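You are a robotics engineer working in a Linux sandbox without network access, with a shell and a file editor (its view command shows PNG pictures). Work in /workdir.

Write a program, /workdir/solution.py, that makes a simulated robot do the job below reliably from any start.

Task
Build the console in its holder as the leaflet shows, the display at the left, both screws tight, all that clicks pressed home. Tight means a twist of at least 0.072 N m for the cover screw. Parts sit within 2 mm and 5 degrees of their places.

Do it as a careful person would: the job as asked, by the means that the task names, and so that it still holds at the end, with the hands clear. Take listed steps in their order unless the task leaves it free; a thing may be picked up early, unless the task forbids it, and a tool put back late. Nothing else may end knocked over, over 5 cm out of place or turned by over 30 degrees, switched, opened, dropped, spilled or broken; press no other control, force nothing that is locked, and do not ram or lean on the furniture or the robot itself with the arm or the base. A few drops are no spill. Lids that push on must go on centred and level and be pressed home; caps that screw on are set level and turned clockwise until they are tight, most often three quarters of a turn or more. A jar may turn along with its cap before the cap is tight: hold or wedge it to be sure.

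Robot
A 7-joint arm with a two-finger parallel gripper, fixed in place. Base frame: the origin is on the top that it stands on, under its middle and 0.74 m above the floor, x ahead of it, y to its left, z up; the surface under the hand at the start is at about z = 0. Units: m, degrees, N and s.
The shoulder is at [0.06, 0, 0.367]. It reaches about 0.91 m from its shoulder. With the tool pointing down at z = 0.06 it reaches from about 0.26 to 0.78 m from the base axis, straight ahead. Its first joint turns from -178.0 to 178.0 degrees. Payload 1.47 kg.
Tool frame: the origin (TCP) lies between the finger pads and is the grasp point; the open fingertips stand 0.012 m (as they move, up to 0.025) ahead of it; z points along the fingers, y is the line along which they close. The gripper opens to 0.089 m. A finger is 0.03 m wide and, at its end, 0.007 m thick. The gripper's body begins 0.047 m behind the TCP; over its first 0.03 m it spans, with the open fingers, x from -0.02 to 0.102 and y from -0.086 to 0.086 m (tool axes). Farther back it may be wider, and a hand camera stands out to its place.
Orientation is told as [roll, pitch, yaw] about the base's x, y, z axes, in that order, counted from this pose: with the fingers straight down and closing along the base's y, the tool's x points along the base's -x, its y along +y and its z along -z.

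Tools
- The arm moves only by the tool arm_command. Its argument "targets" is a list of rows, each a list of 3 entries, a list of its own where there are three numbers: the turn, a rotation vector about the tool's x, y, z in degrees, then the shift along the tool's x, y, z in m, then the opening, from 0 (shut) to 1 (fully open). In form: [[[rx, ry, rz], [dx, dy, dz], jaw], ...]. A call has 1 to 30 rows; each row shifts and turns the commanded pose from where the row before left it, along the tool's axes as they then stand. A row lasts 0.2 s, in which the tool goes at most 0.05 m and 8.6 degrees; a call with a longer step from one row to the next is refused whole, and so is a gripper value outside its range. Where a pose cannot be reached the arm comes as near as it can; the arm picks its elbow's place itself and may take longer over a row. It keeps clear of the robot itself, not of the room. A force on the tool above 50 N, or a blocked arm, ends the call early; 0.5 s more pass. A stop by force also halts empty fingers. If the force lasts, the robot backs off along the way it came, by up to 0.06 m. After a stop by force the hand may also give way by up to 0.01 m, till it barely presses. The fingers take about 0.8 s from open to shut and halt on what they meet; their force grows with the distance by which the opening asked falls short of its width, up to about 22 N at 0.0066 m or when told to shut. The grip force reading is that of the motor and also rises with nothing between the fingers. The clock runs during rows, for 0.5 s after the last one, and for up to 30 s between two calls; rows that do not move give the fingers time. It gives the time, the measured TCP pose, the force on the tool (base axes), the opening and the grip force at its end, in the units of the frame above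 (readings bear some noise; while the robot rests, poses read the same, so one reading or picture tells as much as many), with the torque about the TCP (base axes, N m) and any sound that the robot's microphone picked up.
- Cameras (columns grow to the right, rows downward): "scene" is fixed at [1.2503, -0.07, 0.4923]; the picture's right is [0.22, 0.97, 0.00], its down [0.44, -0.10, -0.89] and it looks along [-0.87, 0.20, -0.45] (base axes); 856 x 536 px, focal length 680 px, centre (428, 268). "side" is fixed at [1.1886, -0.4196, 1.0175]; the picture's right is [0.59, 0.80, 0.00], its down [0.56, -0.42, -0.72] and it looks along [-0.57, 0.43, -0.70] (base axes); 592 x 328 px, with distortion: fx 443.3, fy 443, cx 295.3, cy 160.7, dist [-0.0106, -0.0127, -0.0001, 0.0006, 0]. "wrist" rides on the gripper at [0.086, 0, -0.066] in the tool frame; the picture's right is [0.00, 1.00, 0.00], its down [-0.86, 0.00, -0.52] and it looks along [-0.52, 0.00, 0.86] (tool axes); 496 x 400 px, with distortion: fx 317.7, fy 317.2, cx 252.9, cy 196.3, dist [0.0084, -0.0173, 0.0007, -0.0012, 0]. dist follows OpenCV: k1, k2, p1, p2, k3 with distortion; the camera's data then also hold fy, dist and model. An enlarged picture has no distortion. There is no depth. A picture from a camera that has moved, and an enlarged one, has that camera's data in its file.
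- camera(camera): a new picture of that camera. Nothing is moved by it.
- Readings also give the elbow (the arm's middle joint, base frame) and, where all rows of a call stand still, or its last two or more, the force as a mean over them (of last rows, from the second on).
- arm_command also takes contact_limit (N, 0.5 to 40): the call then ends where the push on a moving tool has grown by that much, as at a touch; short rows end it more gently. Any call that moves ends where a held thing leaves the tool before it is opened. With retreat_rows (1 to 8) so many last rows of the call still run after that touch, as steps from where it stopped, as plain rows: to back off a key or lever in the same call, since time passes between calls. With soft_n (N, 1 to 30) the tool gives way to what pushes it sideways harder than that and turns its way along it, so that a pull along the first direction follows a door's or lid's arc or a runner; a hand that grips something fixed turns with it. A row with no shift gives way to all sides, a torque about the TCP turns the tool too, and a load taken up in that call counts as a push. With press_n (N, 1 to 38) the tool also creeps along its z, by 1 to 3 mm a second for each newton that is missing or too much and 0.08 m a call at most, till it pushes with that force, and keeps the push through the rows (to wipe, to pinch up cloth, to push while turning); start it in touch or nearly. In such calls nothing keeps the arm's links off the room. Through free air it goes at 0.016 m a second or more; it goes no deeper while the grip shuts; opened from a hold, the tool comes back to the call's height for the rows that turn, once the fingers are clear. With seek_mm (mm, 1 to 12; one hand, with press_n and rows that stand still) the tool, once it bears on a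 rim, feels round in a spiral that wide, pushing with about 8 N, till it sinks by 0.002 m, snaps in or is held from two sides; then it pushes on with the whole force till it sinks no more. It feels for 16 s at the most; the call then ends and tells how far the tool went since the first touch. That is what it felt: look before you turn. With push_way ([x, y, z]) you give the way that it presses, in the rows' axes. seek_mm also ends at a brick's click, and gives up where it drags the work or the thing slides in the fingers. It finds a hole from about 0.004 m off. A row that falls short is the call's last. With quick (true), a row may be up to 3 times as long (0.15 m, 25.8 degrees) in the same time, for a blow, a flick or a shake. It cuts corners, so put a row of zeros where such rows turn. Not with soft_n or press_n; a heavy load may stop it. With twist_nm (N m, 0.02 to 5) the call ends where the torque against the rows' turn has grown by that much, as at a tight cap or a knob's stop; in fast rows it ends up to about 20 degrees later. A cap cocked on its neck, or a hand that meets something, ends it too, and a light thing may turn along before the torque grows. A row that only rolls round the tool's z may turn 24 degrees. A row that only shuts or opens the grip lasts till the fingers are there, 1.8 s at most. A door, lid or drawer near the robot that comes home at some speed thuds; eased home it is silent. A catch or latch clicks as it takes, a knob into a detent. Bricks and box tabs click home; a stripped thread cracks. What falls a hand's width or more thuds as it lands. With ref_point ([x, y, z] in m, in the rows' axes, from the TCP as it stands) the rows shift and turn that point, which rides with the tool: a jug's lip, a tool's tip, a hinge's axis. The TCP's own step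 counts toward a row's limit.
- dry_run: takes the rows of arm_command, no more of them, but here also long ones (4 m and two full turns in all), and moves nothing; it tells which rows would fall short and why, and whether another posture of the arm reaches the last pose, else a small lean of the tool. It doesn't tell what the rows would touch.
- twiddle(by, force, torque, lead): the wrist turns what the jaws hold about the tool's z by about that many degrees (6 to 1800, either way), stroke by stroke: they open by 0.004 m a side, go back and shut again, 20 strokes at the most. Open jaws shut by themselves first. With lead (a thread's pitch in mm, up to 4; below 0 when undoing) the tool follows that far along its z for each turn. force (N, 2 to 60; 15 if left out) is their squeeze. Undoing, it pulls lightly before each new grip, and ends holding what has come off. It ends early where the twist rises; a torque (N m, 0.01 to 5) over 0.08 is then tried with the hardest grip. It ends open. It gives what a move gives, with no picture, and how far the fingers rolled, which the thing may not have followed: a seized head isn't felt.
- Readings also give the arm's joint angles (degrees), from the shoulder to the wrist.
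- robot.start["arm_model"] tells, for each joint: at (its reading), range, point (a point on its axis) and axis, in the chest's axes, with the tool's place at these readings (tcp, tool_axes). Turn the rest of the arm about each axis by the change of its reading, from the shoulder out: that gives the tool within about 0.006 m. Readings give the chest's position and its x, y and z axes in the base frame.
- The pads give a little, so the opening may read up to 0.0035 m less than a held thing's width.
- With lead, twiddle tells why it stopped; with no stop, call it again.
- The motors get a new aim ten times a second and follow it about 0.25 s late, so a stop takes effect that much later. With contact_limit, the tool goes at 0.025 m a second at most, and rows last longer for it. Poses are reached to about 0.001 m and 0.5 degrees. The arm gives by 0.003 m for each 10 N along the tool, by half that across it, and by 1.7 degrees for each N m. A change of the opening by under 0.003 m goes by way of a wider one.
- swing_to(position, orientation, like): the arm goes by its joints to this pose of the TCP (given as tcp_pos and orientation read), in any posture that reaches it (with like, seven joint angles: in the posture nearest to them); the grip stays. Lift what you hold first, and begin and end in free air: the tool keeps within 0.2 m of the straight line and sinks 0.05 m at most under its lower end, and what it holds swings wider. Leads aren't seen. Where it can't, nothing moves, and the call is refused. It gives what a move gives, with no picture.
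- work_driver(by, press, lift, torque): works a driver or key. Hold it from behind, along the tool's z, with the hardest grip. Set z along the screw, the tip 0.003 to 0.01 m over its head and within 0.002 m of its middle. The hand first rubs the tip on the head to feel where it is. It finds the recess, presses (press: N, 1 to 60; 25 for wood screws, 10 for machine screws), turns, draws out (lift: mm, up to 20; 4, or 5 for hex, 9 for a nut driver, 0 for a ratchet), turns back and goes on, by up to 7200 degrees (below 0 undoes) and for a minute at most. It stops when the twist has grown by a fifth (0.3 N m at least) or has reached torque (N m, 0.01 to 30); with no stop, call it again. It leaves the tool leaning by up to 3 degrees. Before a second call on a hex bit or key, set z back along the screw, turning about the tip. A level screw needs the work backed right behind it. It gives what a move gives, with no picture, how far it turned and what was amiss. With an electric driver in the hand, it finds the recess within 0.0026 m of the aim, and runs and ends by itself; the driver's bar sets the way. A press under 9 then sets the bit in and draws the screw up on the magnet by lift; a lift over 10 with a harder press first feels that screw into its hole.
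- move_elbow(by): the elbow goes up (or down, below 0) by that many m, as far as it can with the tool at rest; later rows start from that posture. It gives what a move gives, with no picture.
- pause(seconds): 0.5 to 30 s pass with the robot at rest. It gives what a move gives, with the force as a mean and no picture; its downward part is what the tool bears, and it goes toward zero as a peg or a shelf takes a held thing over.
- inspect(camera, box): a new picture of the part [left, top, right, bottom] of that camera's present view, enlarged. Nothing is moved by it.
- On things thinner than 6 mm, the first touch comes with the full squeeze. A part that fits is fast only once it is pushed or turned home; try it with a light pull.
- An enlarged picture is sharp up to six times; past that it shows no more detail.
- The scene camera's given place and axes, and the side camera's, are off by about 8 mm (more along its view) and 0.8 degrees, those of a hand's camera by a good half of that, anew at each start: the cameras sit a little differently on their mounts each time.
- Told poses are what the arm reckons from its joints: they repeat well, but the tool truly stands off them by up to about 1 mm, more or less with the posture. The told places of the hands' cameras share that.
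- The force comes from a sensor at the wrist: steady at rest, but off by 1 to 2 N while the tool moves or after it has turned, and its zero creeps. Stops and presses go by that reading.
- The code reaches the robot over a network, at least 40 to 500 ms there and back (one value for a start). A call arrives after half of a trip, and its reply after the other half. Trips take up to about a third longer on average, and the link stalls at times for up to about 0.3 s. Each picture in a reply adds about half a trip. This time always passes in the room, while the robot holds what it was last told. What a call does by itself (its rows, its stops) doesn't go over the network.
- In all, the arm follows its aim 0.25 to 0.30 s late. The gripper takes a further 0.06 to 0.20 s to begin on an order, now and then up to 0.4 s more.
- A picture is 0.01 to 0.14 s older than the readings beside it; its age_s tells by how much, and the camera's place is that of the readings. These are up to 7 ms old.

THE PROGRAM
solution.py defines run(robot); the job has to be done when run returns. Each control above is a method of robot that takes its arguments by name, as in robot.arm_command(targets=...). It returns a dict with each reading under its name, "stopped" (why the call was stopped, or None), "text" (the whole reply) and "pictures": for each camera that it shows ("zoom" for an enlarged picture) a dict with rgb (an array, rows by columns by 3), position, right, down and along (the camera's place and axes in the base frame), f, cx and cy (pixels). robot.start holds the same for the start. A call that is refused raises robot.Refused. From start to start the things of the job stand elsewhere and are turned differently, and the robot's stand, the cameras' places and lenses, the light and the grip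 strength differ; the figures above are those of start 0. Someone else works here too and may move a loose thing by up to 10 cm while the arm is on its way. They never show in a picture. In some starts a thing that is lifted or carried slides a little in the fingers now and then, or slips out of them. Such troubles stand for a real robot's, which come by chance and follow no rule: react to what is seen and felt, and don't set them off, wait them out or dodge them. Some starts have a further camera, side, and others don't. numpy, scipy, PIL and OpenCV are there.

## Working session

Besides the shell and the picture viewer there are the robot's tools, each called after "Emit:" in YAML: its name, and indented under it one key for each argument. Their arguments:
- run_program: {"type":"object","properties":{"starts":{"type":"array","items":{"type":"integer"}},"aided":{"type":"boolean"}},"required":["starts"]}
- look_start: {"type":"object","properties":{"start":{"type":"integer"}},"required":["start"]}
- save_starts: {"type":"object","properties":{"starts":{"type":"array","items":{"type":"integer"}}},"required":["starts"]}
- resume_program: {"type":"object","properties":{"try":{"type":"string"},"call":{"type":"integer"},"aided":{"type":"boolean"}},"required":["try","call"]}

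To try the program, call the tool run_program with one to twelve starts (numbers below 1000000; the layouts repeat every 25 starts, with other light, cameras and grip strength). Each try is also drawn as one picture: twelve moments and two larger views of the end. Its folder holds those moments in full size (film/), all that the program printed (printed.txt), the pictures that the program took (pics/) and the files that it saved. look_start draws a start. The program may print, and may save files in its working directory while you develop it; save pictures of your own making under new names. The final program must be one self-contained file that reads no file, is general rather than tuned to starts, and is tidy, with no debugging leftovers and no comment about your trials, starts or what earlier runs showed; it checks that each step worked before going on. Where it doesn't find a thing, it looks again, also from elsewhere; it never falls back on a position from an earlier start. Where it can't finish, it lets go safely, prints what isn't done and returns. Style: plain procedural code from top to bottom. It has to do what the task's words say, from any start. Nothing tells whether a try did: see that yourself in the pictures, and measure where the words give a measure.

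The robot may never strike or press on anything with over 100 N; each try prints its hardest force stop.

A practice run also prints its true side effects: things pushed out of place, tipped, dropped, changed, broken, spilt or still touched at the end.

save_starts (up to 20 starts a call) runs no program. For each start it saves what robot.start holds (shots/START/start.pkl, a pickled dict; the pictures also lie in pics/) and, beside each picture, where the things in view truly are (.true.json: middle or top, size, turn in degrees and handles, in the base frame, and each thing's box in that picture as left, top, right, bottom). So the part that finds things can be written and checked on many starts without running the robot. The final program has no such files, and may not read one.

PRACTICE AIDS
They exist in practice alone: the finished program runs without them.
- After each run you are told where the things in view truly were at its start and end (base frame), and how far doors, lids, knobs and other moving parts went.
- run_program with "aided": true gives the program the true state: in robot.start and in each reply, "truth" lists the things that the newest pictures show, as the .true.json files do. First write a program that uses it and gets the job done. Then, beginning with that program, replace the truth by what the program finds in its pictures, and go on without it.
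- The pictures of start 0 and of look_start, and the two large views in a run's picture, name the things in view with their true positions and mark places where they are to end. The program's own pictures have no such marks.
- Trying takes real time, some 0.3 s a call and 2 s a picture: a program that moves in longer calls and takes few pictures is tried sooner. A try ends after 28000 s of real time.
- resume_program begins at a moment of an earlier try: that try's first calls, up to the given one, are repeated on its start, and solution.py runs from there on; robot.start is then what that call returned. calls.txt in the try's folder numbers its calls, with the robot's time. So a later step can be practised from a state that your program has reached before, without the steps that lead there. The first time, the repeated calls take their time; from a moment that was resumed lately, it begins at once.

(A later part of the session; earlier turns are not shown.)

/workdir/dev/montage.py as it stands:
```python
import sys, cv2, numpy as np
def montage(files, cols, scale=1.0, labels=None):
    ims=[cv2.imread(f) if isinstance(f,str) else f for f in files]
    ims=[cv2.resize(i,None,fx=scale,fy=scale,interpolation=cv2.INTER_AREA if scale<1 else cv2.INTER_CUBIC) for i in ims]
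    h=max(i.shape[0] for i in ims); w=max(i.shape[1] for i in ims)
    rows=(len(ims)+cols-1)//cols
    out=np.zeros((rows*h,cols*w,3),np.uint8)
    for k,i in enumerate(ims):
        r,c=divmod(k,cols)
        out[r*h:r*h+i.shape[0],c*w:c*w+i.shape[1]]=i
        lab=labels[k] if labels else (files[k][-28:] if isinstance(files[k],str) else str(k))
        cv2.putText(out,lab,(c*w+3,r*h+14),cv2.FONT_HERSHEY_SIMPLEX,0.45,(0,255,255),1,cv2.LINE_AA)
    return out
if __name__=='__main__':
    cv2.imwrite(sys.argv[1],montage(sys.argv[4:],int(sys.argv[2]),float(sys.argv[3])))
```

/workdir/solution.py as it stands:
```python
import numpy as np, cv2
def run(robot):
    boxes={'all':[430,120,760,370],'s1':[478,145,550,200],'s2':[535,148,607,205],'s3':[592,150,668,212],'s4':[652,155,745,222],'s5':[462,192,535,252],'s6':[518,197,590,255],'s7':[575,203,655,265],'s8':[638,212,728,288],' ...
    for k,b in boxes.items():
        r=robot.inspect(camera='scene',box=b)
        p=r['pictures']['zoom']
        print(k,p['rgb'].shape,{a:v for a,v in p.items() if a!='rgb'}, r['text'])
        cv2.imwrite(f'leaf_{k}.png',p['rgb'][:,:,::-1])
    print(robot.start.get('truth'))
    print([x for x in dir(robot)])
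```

```bash
cd /workdir && ls -R runs/003_start3 | head -70; head -c 2500 runs/003_start3/printed.txt; cat runs/003_start3/calls.txt; python3 dev/montage.py view/m1.jpg 2 1 runs/003_start3/leaf_s{1,2,3,4}.png; python3 dev/montage.py view/m2.jpg 2 1 runs/003_start3/leaf_s{5,6,7,8}.png;  python3 dev/montage.py view/m3.jpg 2 1 runs/003_start3/leaf_{s9,s10,s11,all}.png
```

```text
runs/003_start3:
calls.txt
film
film.png
leaf_all.png
leaf_s1.png
leaf_s10.png
leaf_s11.png
leaf_s2.png
leaf_s3.png
leaf_s4.png
leaf_s5.png
leaf_s6.png
leaf_s7.png
leaf_s8.png
leaf_s9.png
pics
printed.txt
solution.py

runs/003_start3/film:
00_0s.png
01_0s.png
02_0s.png
03_5s.png
04_5s.png
05_5s.png
06_5s.png
07_5s.png
08_5s.png
09_6s.png
10_6s.png
11_6s.png

runs/003_start3/pics:
000_scene.json
000_scene.png
000_side.json
000_side.png
000_wrist.json
000_wrist.png
001_zoom.json
001_zoom.png
002_zoom.json
002_zoom.png
003_zoom.json
003_zoom.png
004_zoom.json
004_zoom.png
005_zoom.json
005_zoom.png
006_zoom.json
006_zoom.png
007_zoom.json
007_zoom.png
008_zoom.json
008_zoom.png
009_zoom.json
009_zoom.png
010_zoom.json
010_zoom.png
011_zoom.json
011_zoom.png
013_zoom.json
013_zoom.png
all (536, 856, 3) {'position': array([ 0.4621, -1.0125,  0.3493]), 'right': array([ 0.9991, -0.0414,  0.    ]), 'down': array([-0.0099, -0.2383, -0.9711]), 'along': array([ 0.0402,  0.9703, -0.2385]), 'f': 1578.7, 'cx': 70.0, 'cy': 317.3, 'age_s': 0.088} 2.14 times; it has an f, cx and cy of its own
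s1 (536, 856, 3) {'position': array([ 0.4621, -1.0125,  0.3493]), 'right': array([ 0.9991, -0.0414,  0.    ]), 'down': array([-0.0099, -0.2383, -0.9711]), 'along': array([ 0.0402,  0.9703, -0.2385]), 'f': 7175.8, 'cx': -410.1, 'cy': 1198.7, 'age_s': 0.097} 9.75 times; it has an f, cx and cy of its own
s2 (536, 856, 3) {'position': array([ 0.4621, -1.0125,  0.3493]), 'right': array([ 0.9991, -0.0414,  0.    ]), 'down': array([-0.0099, -0.2383, -0.9711]), 'along': array([ 0.0402,  0.9703, -0.2385]), 'f': 6924.0, 'cx': -916.7, 'cy': 1128.4, 'age_s': 0.05} 9.40 times; it has an f, cx and cy of its own
s3 (536, 856, 3) {'position': array([ 0.4621, -1.0125,  0.3493]), 'right': array([ 0.9991, -0.0414,  0.    ]), 'down': array([-0.0099, -0.2383, -0.9711]), 'along': array([ 0.0402,  0.9703, -0.2385]), 'f': 6365.6, 'cx': -1318.3, 'cy': 1020.1, 'age_s': 0.105} 8.65 times; it has an f, cx and cy of its own
s4 (536, 856, 3) {'position': array([ 0.4621, -1.0125,  0.3493]), 'right': array([ 0.9991, -0.0414,  0.    ]), 'down': array([-0.0099, -0.2383, -0.9711]), 'along': array([ 0.0402,  0.9703, -0.2385]), 'f': 5890.6, 'cx': -1736.0, 'cy': 904.0, 'age_s': 0.094} 8.00 times; it has an f, cx and cy of its own
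s5 (536, 856, 3) {'position': array([ 0.4621, -1.0125,  0.3493]), 'right': array([ 0.9991, -0.0414,  0.    ]), 'down': array([-0.0099, -0.2383, -0.9711]), 'along': array([ 0.0402,  0.9703, -0.2385]), 'f': 6577.8, 'cx': -201.8, 'cy': 678.9, 'age_s': 0.084} 8.93 times; it has an f, cx and cy of its own
s6 (536, 856, 3) {'position': array([ 0.4621, -1.0125,  0.3493]), 'right': array([ 0.9991, -0.0414,  0.    ]), 'down': array([-0.0099, -0.2383, -0.9711]), 'along': array([ 0.0402,  0.9703, -0.2385]), 'f': 6804.6, 'cx': -736.4, 'cy': 656.1, 'age_s': 0.063} 9.24 times; it has an f, cx and cy of its own
s7 (536, 856, 3) {'position': array([ 0.4621, -1.0125,  0.3493]), 'right': array([ 0.9991, -0.0414,  0.    ]), 'down': array([-0.0099, -0.2383, -0.9711]), 'along': array([ 0.0402,  0.9703, -0.2385]), 'f': 6365.6, 'cx': -1188.6, 'cy': 561.9, 'age_s': 0.098} 8.65 times; it has an f, cx and cy of its own
s8 (536, 856, 3) {'position': array([ 0.4621, -1.0125,  0.3493]), 'right': array1 0.2 s inspect
2 0.7 s inspect
3 1.3 s inspect
4 1.8 s inspect
5 2.3 s inspect
6 2.9 s inspect
7 3.4 s inspect
8 3.9 s inspect
9 4.4 s inspect
10 4.9 s inspect
11 5.4 s inspect
12 5.9 s inspect
```

View /workdir/view/m1.jpg

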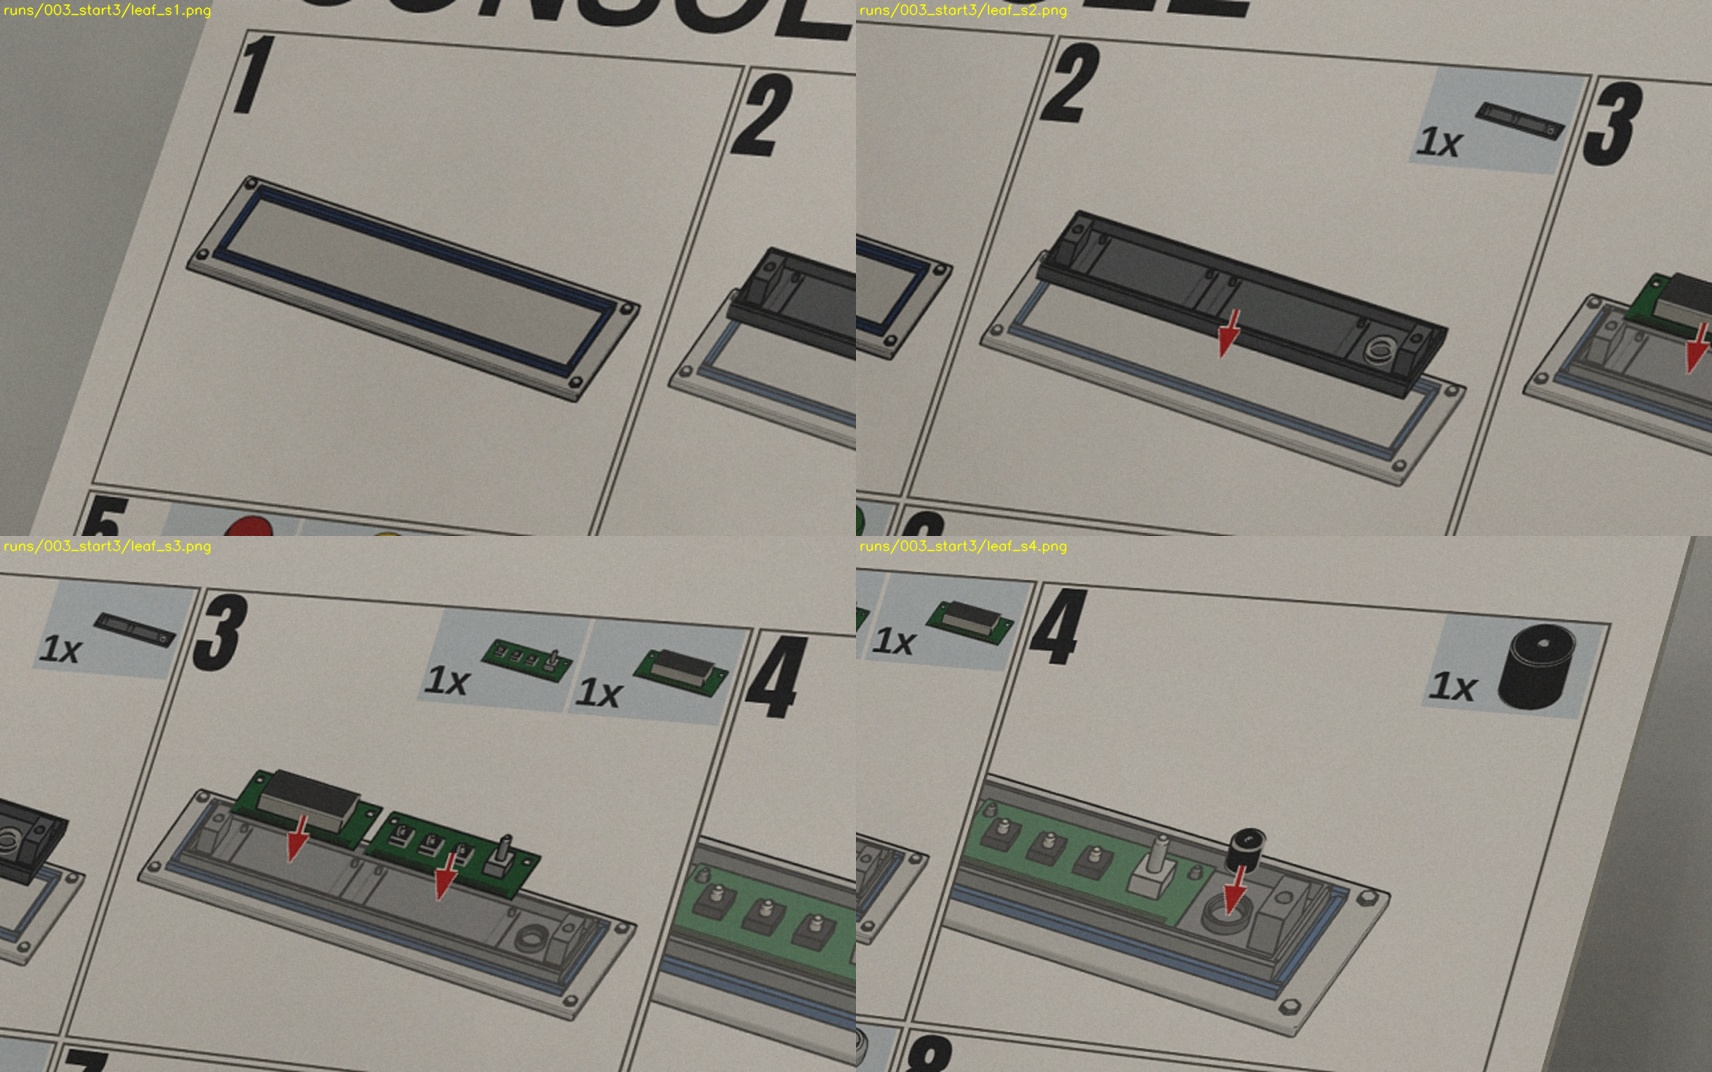

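View /workdir/view/m2.jpg

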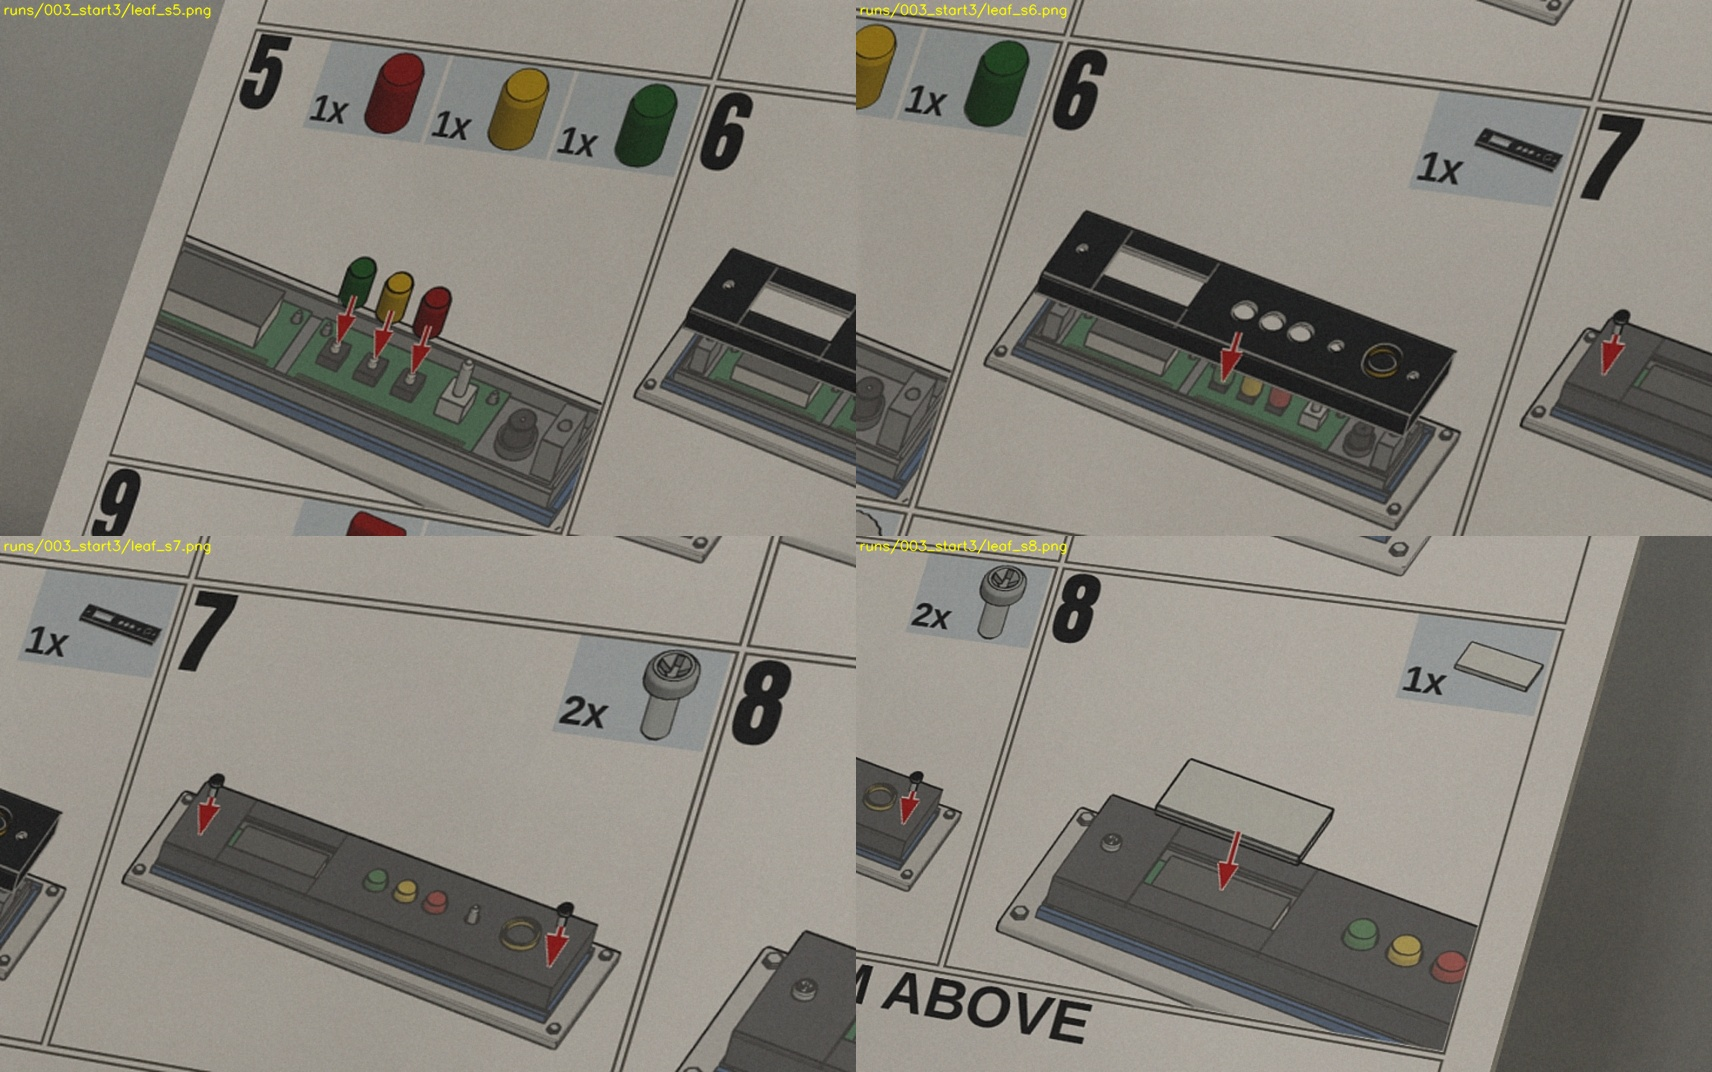

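View /workdir/view/m3.jpg

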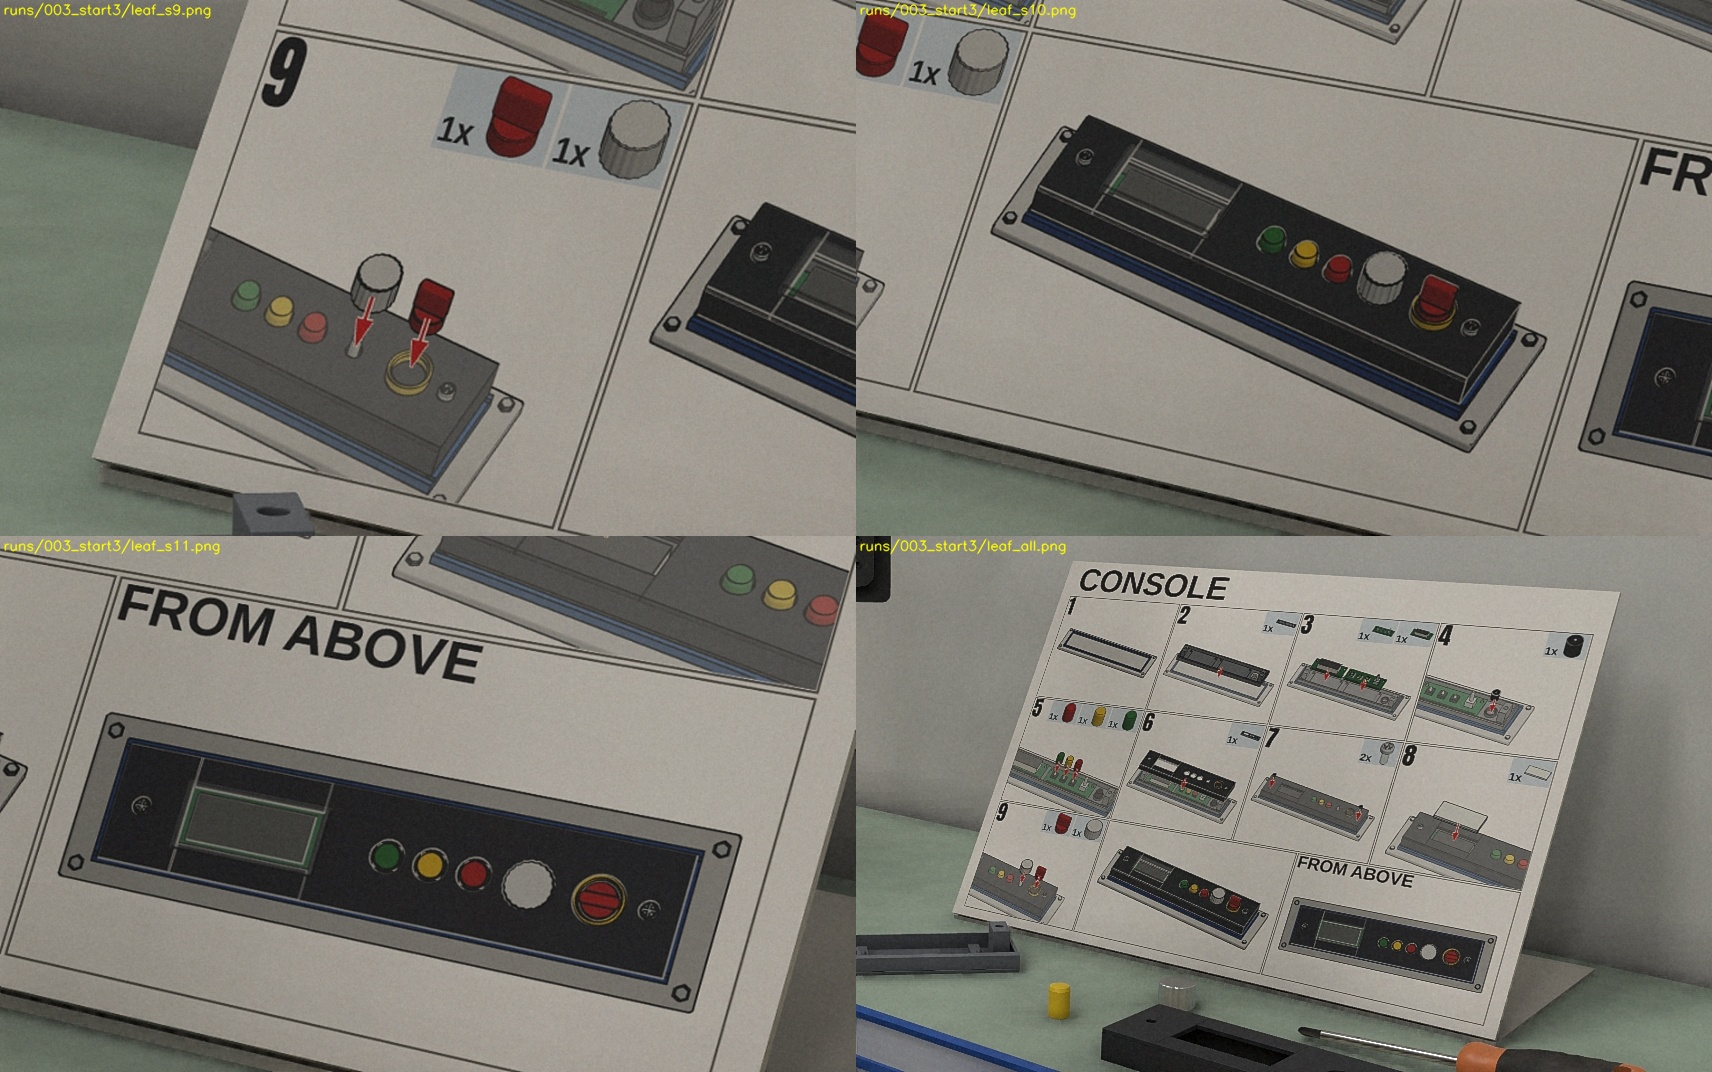

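```bash
cd /workdir && cat > dev/top.py <<'E'
import json,pickle,numpy as np,cv2,sys
sys.path.insert(0,'dev')
from montage import montage
def proj(p,P):
    d=P-p['position']; x=d@p['right'];y=d@p['down'];z=d@p['along']
    x=x/z;y=y/z
    if 'dist' in p:
        k1,k2,p1,p2,k3=p['dist']; r=x*x+y*y; g=1+k1*r+k2*r*r
        x,y=x*g+2*p1*x*y+p2*(r+2*x*x),y*g+p1*(r+2*y*y)+2*p2*x*y
    return np.stack([p['cx']+p['f']*x,p['cy']+p.get('fy',p['f'])*y],-1)
ims=[]
for s in range(25):
    d=pickle.load(open(f'shots/{s}/start.pkl','rb'))
    res=0.0035
    X,Y=np.meshgrid(np.arange(1.05,-0.25,-res),np.arange(0.8,-0.7,-res),indexing='ij')
    p=d['pictures']['side']
    uv=proj(p,np.stack([X,Y,0*X],-1)).astype(np.float32)
    im=cv2.remap(p['rgb'][:,:,::-1],uv[...,0],uv[...,1],cv2.INTER_LINEAR)
    c=(int(0.8/res),int((1.05-0.06)/res))
    for r in (0.01,0.26,0.78): cv2.circle(im,c,int(r/res),(0,0,255),1)
    ims.append(im)
cv2.imwrite('view/m1.jpg',montage(ims,5,1))
for s in (0,25,1,26,10,35):
    t=json.load(open(f'/workdir/shots/{s}/pics/000_side.true.json'))['things']
    d=pickle.load(open(f'shots/{s}/start.pkl','rb'))
    print(s,d['tcp_pos'],d['pictures']['scene']['position'],d['pictures']['scene']['f'],{k:v for k,v in d['pictures']['wrist'].items() if k in('f','cx','cy','dist')},' '.join(f"{x['name'].split()[0][:3]+x['name'].split()[-1][:3]}({x['centre'][0]:.3f},{x['centre'][1]:.3f},{x['yaw']:.0f})" for x in t))
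E
python3 dev/top.py
```

```text
0 [0.4364, -0.1541, 0.2934] [ 1.2503 -0.07    0.4923] 680.5 {'f': 317.7, 'cx': 252.9, 'cy': 196.3, 'dist': array([ 0.0084, -0.0173,  0.0007, -0.0012,  0.    ])} conshe(0.235,0.291,-93) disboa(0.158,0.011,71) keyboa(0.357,-0.049,45) concov(0.538,0.210,-4) grebut(0.707,0.077,-99) yelbut(0.581,-0.098,97) redbut(0.587,0.298,78) covscr(0.798,0.135,0) covscr(0.720,0.155,-165) beebee(0.442,0.045,-129) diswin(0.066,0.275,-83) spekno(0.763,0.082,44) saftag(0.583,0.006,49)
25 [0.4522, 0.0626, 0.3455] [ 1.2234 -0.1793  0.4791] 697.7 {'f': 317.7, 'cx': 252.9, 'cy': 196.3, 'dist': array([ 0.0084, -0.0173,  0.0007, -0.0012,  0.    ])} conshe(0.235,0.291,-93) disboa(0.158,0.011,71) keyboa(0.357,-0.049,45) concov(0.538,0.210,-4) grebut(0.707,0.077,-99) yelbut(0.581,-0.098,97) redbut(0.587,0.298,78) covscr(0.798,0.135,0) covscr(0.720,0.155,-165) beebee(0.442,0.045,-129) diswin(0.066,0.275,-83) spekno(0.763,0.082,44) saftag(0.583,0.006,49)
1 [0.2803, 0.3144, 0.3388] [0.7329 1.171  0.464 ] 685.2 {'f': 317.7, 'cx': 252.9, 'cy': 196.3, 'dist': array([ 0.0084, -0.0173,  0.0007, -0.0012,  0.    ])} conshe(0.112,0.298,101) disboa(0.440,0.335,-134) keyboa(0.301,0.166,58) concov(0.128,0.622,86) grebut(0.412,0.478,49) yelbut(0.252,0.694,-171) redbut(0.221,0.706,-10) covscr(0.295,0.735,-163) covscr(0.247,0.640,-27) beebee(0.443,0.080,-166) diswin(0.236,0.058,85) spekno(0.345,0.483,-134) saftag(0.199,0.556,-104)
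26 [0.1909, 0.4319, 0.2984] [0.8143 1.1084 0.5015] 675.7 {'f': 317.7, 'cx': 252.9, 'cy': 196.3, 'dist': array([ 0.0084, -0.0173,  0.0007, -0.0012,  0.    ])} conshe(0.112,0.298,101) disboa(0.440,0.335,-134) keyboa(0.301,0.166,58) concov(0.128,0.622,86) grebut(0.412,0.478,49) yelbut(0.252,0.694,-171) redbut(0.221,0.706,-10) covscr(0.295,0.735,-163) covscr(0.247,0.640,-27) beebee(0.443,0.080,-166) diswin(0.236,0.058,85) spekno(0.345,0.483,-134) saftag(0.199,0.556,-104) conlea(-0.119,0.527,90) croscr(0.040,0.641,-94)
10 [0.4552, -0.0846, 0.2751] [1.0761 0.5231 0.4448] 736.3 {'f': 317.7, 'cx': 252.9, 'cy': 196.3, 'dist': array([ 0.0084, -0.0173,  0.0007, -0.0012,  0.    ])} conshe(0.748,-0.188,-13) disboa(0.571,0.066,1) keyboa(0.691,-0.029,-174) concov(0.210,-0.209,177) grebut(0.143,-0.084,-94) yelbut(0.272,0.021,-33) redbut(0.460,-0.234,107) covscr(0.233,-0.130,-9) covscr(0.068,-0.135,180) beebee(0.752,-0.079,143) diswin(0.847,-0.051,-134) spekno(0.466,-0.296,-63) saftag(0.446,-0.007,-94) conlea(0.446,-0.462,-179)
35 [0.4247, -0.0393, 0.3065] [1.2606 0.2617 0.4438] 664.7 {'f': 317.7, 'cx': 252.9, 'cy': 196.3, 'dist': array([ 0.0084, -0.0173,  0.0007, -0.0012,  0.    ])} conshe(0.748,-0.188,-13) disboa(0.571,0.066,1) keyboa(0.691,-0.028,-174) concov(0.210,-0.209,177) grebut(0.143,-0.084,-94) yelbut(0.272,0.021,-33) redbut(0.460,-0.234,107) covscr(0.233,-0.130,-9) beebee(0.752,-0.079,143) diswin(0.847,-0.051,-134) spekno(0.466,-0.296,-63) saftag(0.446,-0.007,-94)
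```

View /workdir/view/m1.jpg

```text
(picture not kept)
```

```bash
cd /workdir && cat > dev/lib0.py <<'E'
import numpy as np, cv2, pickle, time
from scipy.spatial.transform import Rotation as Rot
DOWN=np.diag([-1.,1.,-1.])
LOG=[]
class S: pass
def rz(a): return Rot.from_euler('z',a,degrees=True).as_matrix()
def ry(a): return Rot.from_euler('y',a,degrees=True).as_matrix()
def rx(a): return Rot.from_euler('x',a,degrees=True).as_matrix()
def Rof(r): return Rot.from_euler('xyz',r['orientation'],degrees=True).as_matrix()@DOWN
def rpy(R): return Rot.from_matrix(R@DOWN.T).as_euler('xyz',degrees=True)
def init(robot):
    S.robot=robot; S.r=robot.start; S.p=np.array(S.r['tcp_pos']); S.R=Rof(S.r); S.jaw=min(1,S.r['width']/0.0888)
def show(tag,r):
    print(tag,'t',r.get('time'),r.get('tcp_pos'),r.get('orientation'),'F',r.get('force'),'T',r.get('wrist_torque'),'w',r.get('width'),r.get('finger_force'),'q',r.get('joint angles'),'STOP' if r['stopped'] else '',r['stopped'] or '', {k:v for k,v in r.items() if k not in ('time','tcp_pos','orientation','force','wrist_torque','width','finger_force','joint angles','stopped','text','pictures','elbow','chest position','chest axes','truth')})
def rows_to(p,R,jaw,step=0.04,ang=8):
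    rv=Rot.from_matrix(S.R.T@R).as_rotvec(degrees=True); d=np.array(p)-S.p
    n=max(1,int(np.ceil(max(np.linalg.norm(d)/step,np.linalg.norm(rv)/ang))))
    rows=[];Rc=S.R.copy(); dR=Rot.from_rotvec(rv/n,degrees=True).as_matrix()
    for i in range(n):
        rows.append([(rv/n).tolist(),(Rc.T@d/n).tolist(),jaw]); Rc=Rc@dR
    return rows
def go(p=None,R=None,jaw=None,step=0.04,ang=8,tag='go',**kw):
    p=S.p if p is None else np.array(p,float); R=S.R if R is None else R; jaw=S.jaw if jaw is None else jaw
    rows=rows_to(p,R,jaw,step,ang)
    for i in range(0,len(rows),30):
        r=S.robot.arm_command(targets=rows[i:i+30],**kw)
        if r['stopped']: break
    S.r=r;S.jaw=jaw
    if r['stopped'] or kw: S.p=np.array(r['tcp_pos']);S.R=Rof(r)
    else: S.p=p;S.R=R
    show(tag,r); return r
def swing(p,R,like=None):
    kw={} if like is None else {'like':[float(x) for x in like]}
    r=S.robot.swing_to(position=[float(x) for x in p],orientation=rpy(R).tolist(),**kw)
    S.r=r;S.p=np.array(p,float);S.R=R; show('swing',r); return r
def snap(tag,cam='wrist',box=None):
    r=S.robot.camera(camera=cam) if box is None else S.robot.inspect(camera=cam,box=[int(round(b)) for b in box])
    p=r['pictures']['zoom' if box is not None else cam]
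    LOG.append(dict(tag=tag,cam=cam,box=box,pic=p,state={k:v for k,v in S.r.items() if k not in('pictures','text')},truth=r.get('truth')))
    return p
def project(p,P):
    d=np.asarray(P)-p['position']; x=d@p['right'];y=d@p['down'];z=d@p['along']
    return np.stack([p['cx']+p['f']*x/z,p['cy']+p.get('fy',p['f'])*y/z],-1)
def dump(): pickle.dump(LOG,open('log.pkl','wb'))
E
cat > dev/e1.py <<'E'
def run(robot):
    init(robot)
    t=time.time()
    r=go([0.40,-0.33,0.12],DOWN); print(r['text'],list(r['pictures']),time.time()-t)
    r=robot.camera(camera='wrist'); print(r['text'],r.keys(),time.time()-t)
    sc=robot.start['pictures']['scene']
    for yaw in (0,90):
        go(R=rz(yaw)@DOWN)
        for jaw in (1,0.7,0.45,0.2,0):
            go(jaw=jaw)
            u,v=project(sc,S.p)
            if yaw==90 or jaw in (1,0): snap(f'hand{yaw}_{jaw}','scene',[u-80,v-70,u+80,v+30])
            if yaw==0: snap(f'fing{jaw}'); snap(f'fingz{jaw}',box=[60,170,440,400])
        snap(f'handall{yaw}','scene',[u-200,v-260,u+200,v+30])
    print(time.time()-t)
    go(jaw=1)
    # small steps: is the commanded pose kept between calls?
    for i in range(3): go(S.p+[0.0003,0,0])
    for i in range(3): go(S.p)
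    show('pause',robot.pause(seconds=1))
    for tgt in ([0.158,0.011,0.02],[0.2,0.0,0.02],[0.254,-0.014,0.02],[0.3,0,0.02],[0.87,-0.06,0.02],[0.83,0,0.02],[0.07,-0.135,0.03]):
        r=robot.dry_run(targets=rows_to(tgt,DOWN,1,step=0.1,ang=30)); print(tgt,r)
    dump()
E
cat dev/lib0.py dev/e1.py > solution.py
```

```text
(no output)
```

Emit:
run_program:
  starts: [3]
  aided: true

```text
start 3: the program ran to its end; ended at 43 s after 48 calls; force stops 0; side effects: none; picture: runs/004_start3/film.png
truly, at the start (base frame, m): console shell middle [0.435, 0.062, 0.013], turned -177.0 degrees; display board middle [0.254, -0.014, 0.008], turned 176.0 degrees; key board middle [0.348, -0.24, 0.017], turned 177.0 degrees; console cover middle [0.722, -0.197, 0.013], turned -45.0 degrees; green button middle [0.471, -0.256, 0.011], turned -110.0 degrees; yellow button middle [0.587, -0.045, 0.011], turned -164.0 degrees; red button middle [0.39, -0.155, 0.011], turned 33.0 degrees; cover screw middle [0.591, -0.292, 0.009], turned 1.0 degrees; cover screw middle [0.629, -0.319, 0.009], turned 44.0 degrees; beeper middle [0.323, 0.187, 0.008], turned -77.0 degrees; display window middle [0.258, 0.234, 0.005], turned -126.0 degrees; speed knob middle [0.666, -0.027, 0.008], turned -2.0 degrees; safety tag middle [0.539, -0.313, 0.012], turned -91.0 degrees; cross screwdriver middle [0.803, -0.158, 0.015], turned 137.0 degrees
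truly, at the end (base frame, m): console shell middle [0.435, 0.062, 0.013], turned -177.0 degrees; display board middle [0.254, -0.014, 0.008], turned 176.0 degrees; key board middle [0.348, -0.24, 0.017], turned 177.0 degrees; console cover middle [0.722, -0.197, 0.013], turned -45.0 degrees; green button middle [0.471, -0.256, 0.011], turned -110.0 degrees; yellow button middle [0.587, -0.045, 0.011], turned -164.0 degrees; red button middle [0.39, -0.155, 0.011], turned 33.0 degrees; cover screw middle [0.591, -0.292, 0.009], turned 1.0 degrees; cover screw middle [0.629, -0.319, 0.009], turned 44.0 degrees; beeper middle [0.323, 0.187, 0.008], turned -77.0 degrees; display window middle [0.258, 0.234, 0.005], turned -126.0 degrees; speed knob middle [0.666, -0.027, 0.008], turned -2.0 degrees; safety tag middle [0.539, -0.313, 0.012], turned -91.0 degrees
.027, 0.008], 'size': [0.024, 0.024, 0.016], 'yaw': -2.0, 'tilt': 0, 'foot_top_z': [0.0, 0.016]}, {'name': 'safety tag', 'centre': [0.539, -0.313, 0.012], 'size': [0.019, 0.018, 0.024], 'yaw': -91.0, 'tilt': 0, 'foot_top_z': [0.0, 0.024]}], 'pictures': {}}
[0.07, -0.135, 0.03] {'stopped': None, 'text': "would fall short: row 3, 4 (row 3: the arm would meet the robot's body; short by 0.025 m and 6.0 degrees; no clear posture reaches the last pose from here)", 'would fall short': "row 3, 4 (row 3: the arm would meet the robot's body; short by 0.025 m and 6.0 degrees; no clear posture reaches the last pose from here)", 'truth': [{'name': 'console shell', 'centre': [0.435, 0.062, 0.013], 'size': [0.27, 0.052, 0.026], 'yaw': -177.0, 'tilt': 0, 'foot_top_z': [0.0, 0.026]}, {'name': 'display board', 'centre': [0.254, -0.014, 0.008], 'size': [0.09, 0.04, 0.017], 'yaw': 176.0, 'tilt': 0, 'foot_top_z': [0.0, 0.017]}, {'name':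 'key board', 'centre': [0.348, -0.24, 0.017], 'size': [0.104, 0.04, 0.033], 'yaw': 177.0, 'tilt': 0, 'foot_top_z': [0.0, 0.033]}, {'name': 'console cover', 'centre': [0.722, -0.197, 0.013], 'size': [0.277, 0.059, 0.025], 'yaw': -45.0, 'tilt': 0, 'foot_top_z': [0.0, 0.025]}, {'name': 'green button', 'centre': [0.471, -0.256, 0.011], 'size': [0.014, 0.014, 0.021], 'yaw': -110.0, 'tilt': 0, 'foot_top_z': [0.0, 0.021]}, {'name': 'yellow button', 'centre': [0.587, -0.045, 0.011], 'size': [0.014, 0.014, 0.021], 'yaw': -164.0, 'tilt': 0, 'foot_top_z': [0.0, 0.021]}, {'name': 'red button', 'centre': [0.39, -0.155, 0.011], 'size': [0.014, 0.014, 0.021], 'yaw': 33.0, 'tilt': 0, 'foot_top_z': [0.0, 0.021]}, {'name': 'cover screw', 'centre': [0.591, -0.292, 0.009], 'size': [0.009, 0.009, 0.018], 'yaw': 1.0, 'tilt': 0, 'foot_top_z': [0.0, 0.018]}, {'name': 'cover screw', 'centre': [0.629, -0.319, 0.009], 'size': [0.009, 0.009, 0.018], 'yaw': 44.0, 'tilt': 0, 'foot_top_z': [0.0, 0.018]}, {'name': 'beeper', 'centre': [0.323, 0.187, 0.008], 'size': [0.013, 0.013, 0.016], 'yaw': -77.0, 'tilt': 0, 'foot_top_z': [0.0, 0.016]}, {'name': 'display window', 'centre': [0.258, 0.234, 0.005], 'size': [0.072, 0.034, 0.01], 'yaw': -126.0, 'tilt': 0, 'foot_top_z': [0.0, 0.01]}, {'name': 'speed knob', 'centre': [0.666, -0.027, 0.008], 'size': [0.024, 0.024, 0.016], 'yaw': -2.0, 'tilt': 0, 'foot_top_z': [0.0, 0.016]}, {'name': 'safety tag', 'centre': [0.539, -0.313, 0.012], 'size': [0.019, 0.018, 0.024], 'yaw': -91.0, 'tilt': 0, 'foot_top_z': [0.0, 0.024]}], 'pictures': {}}
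```

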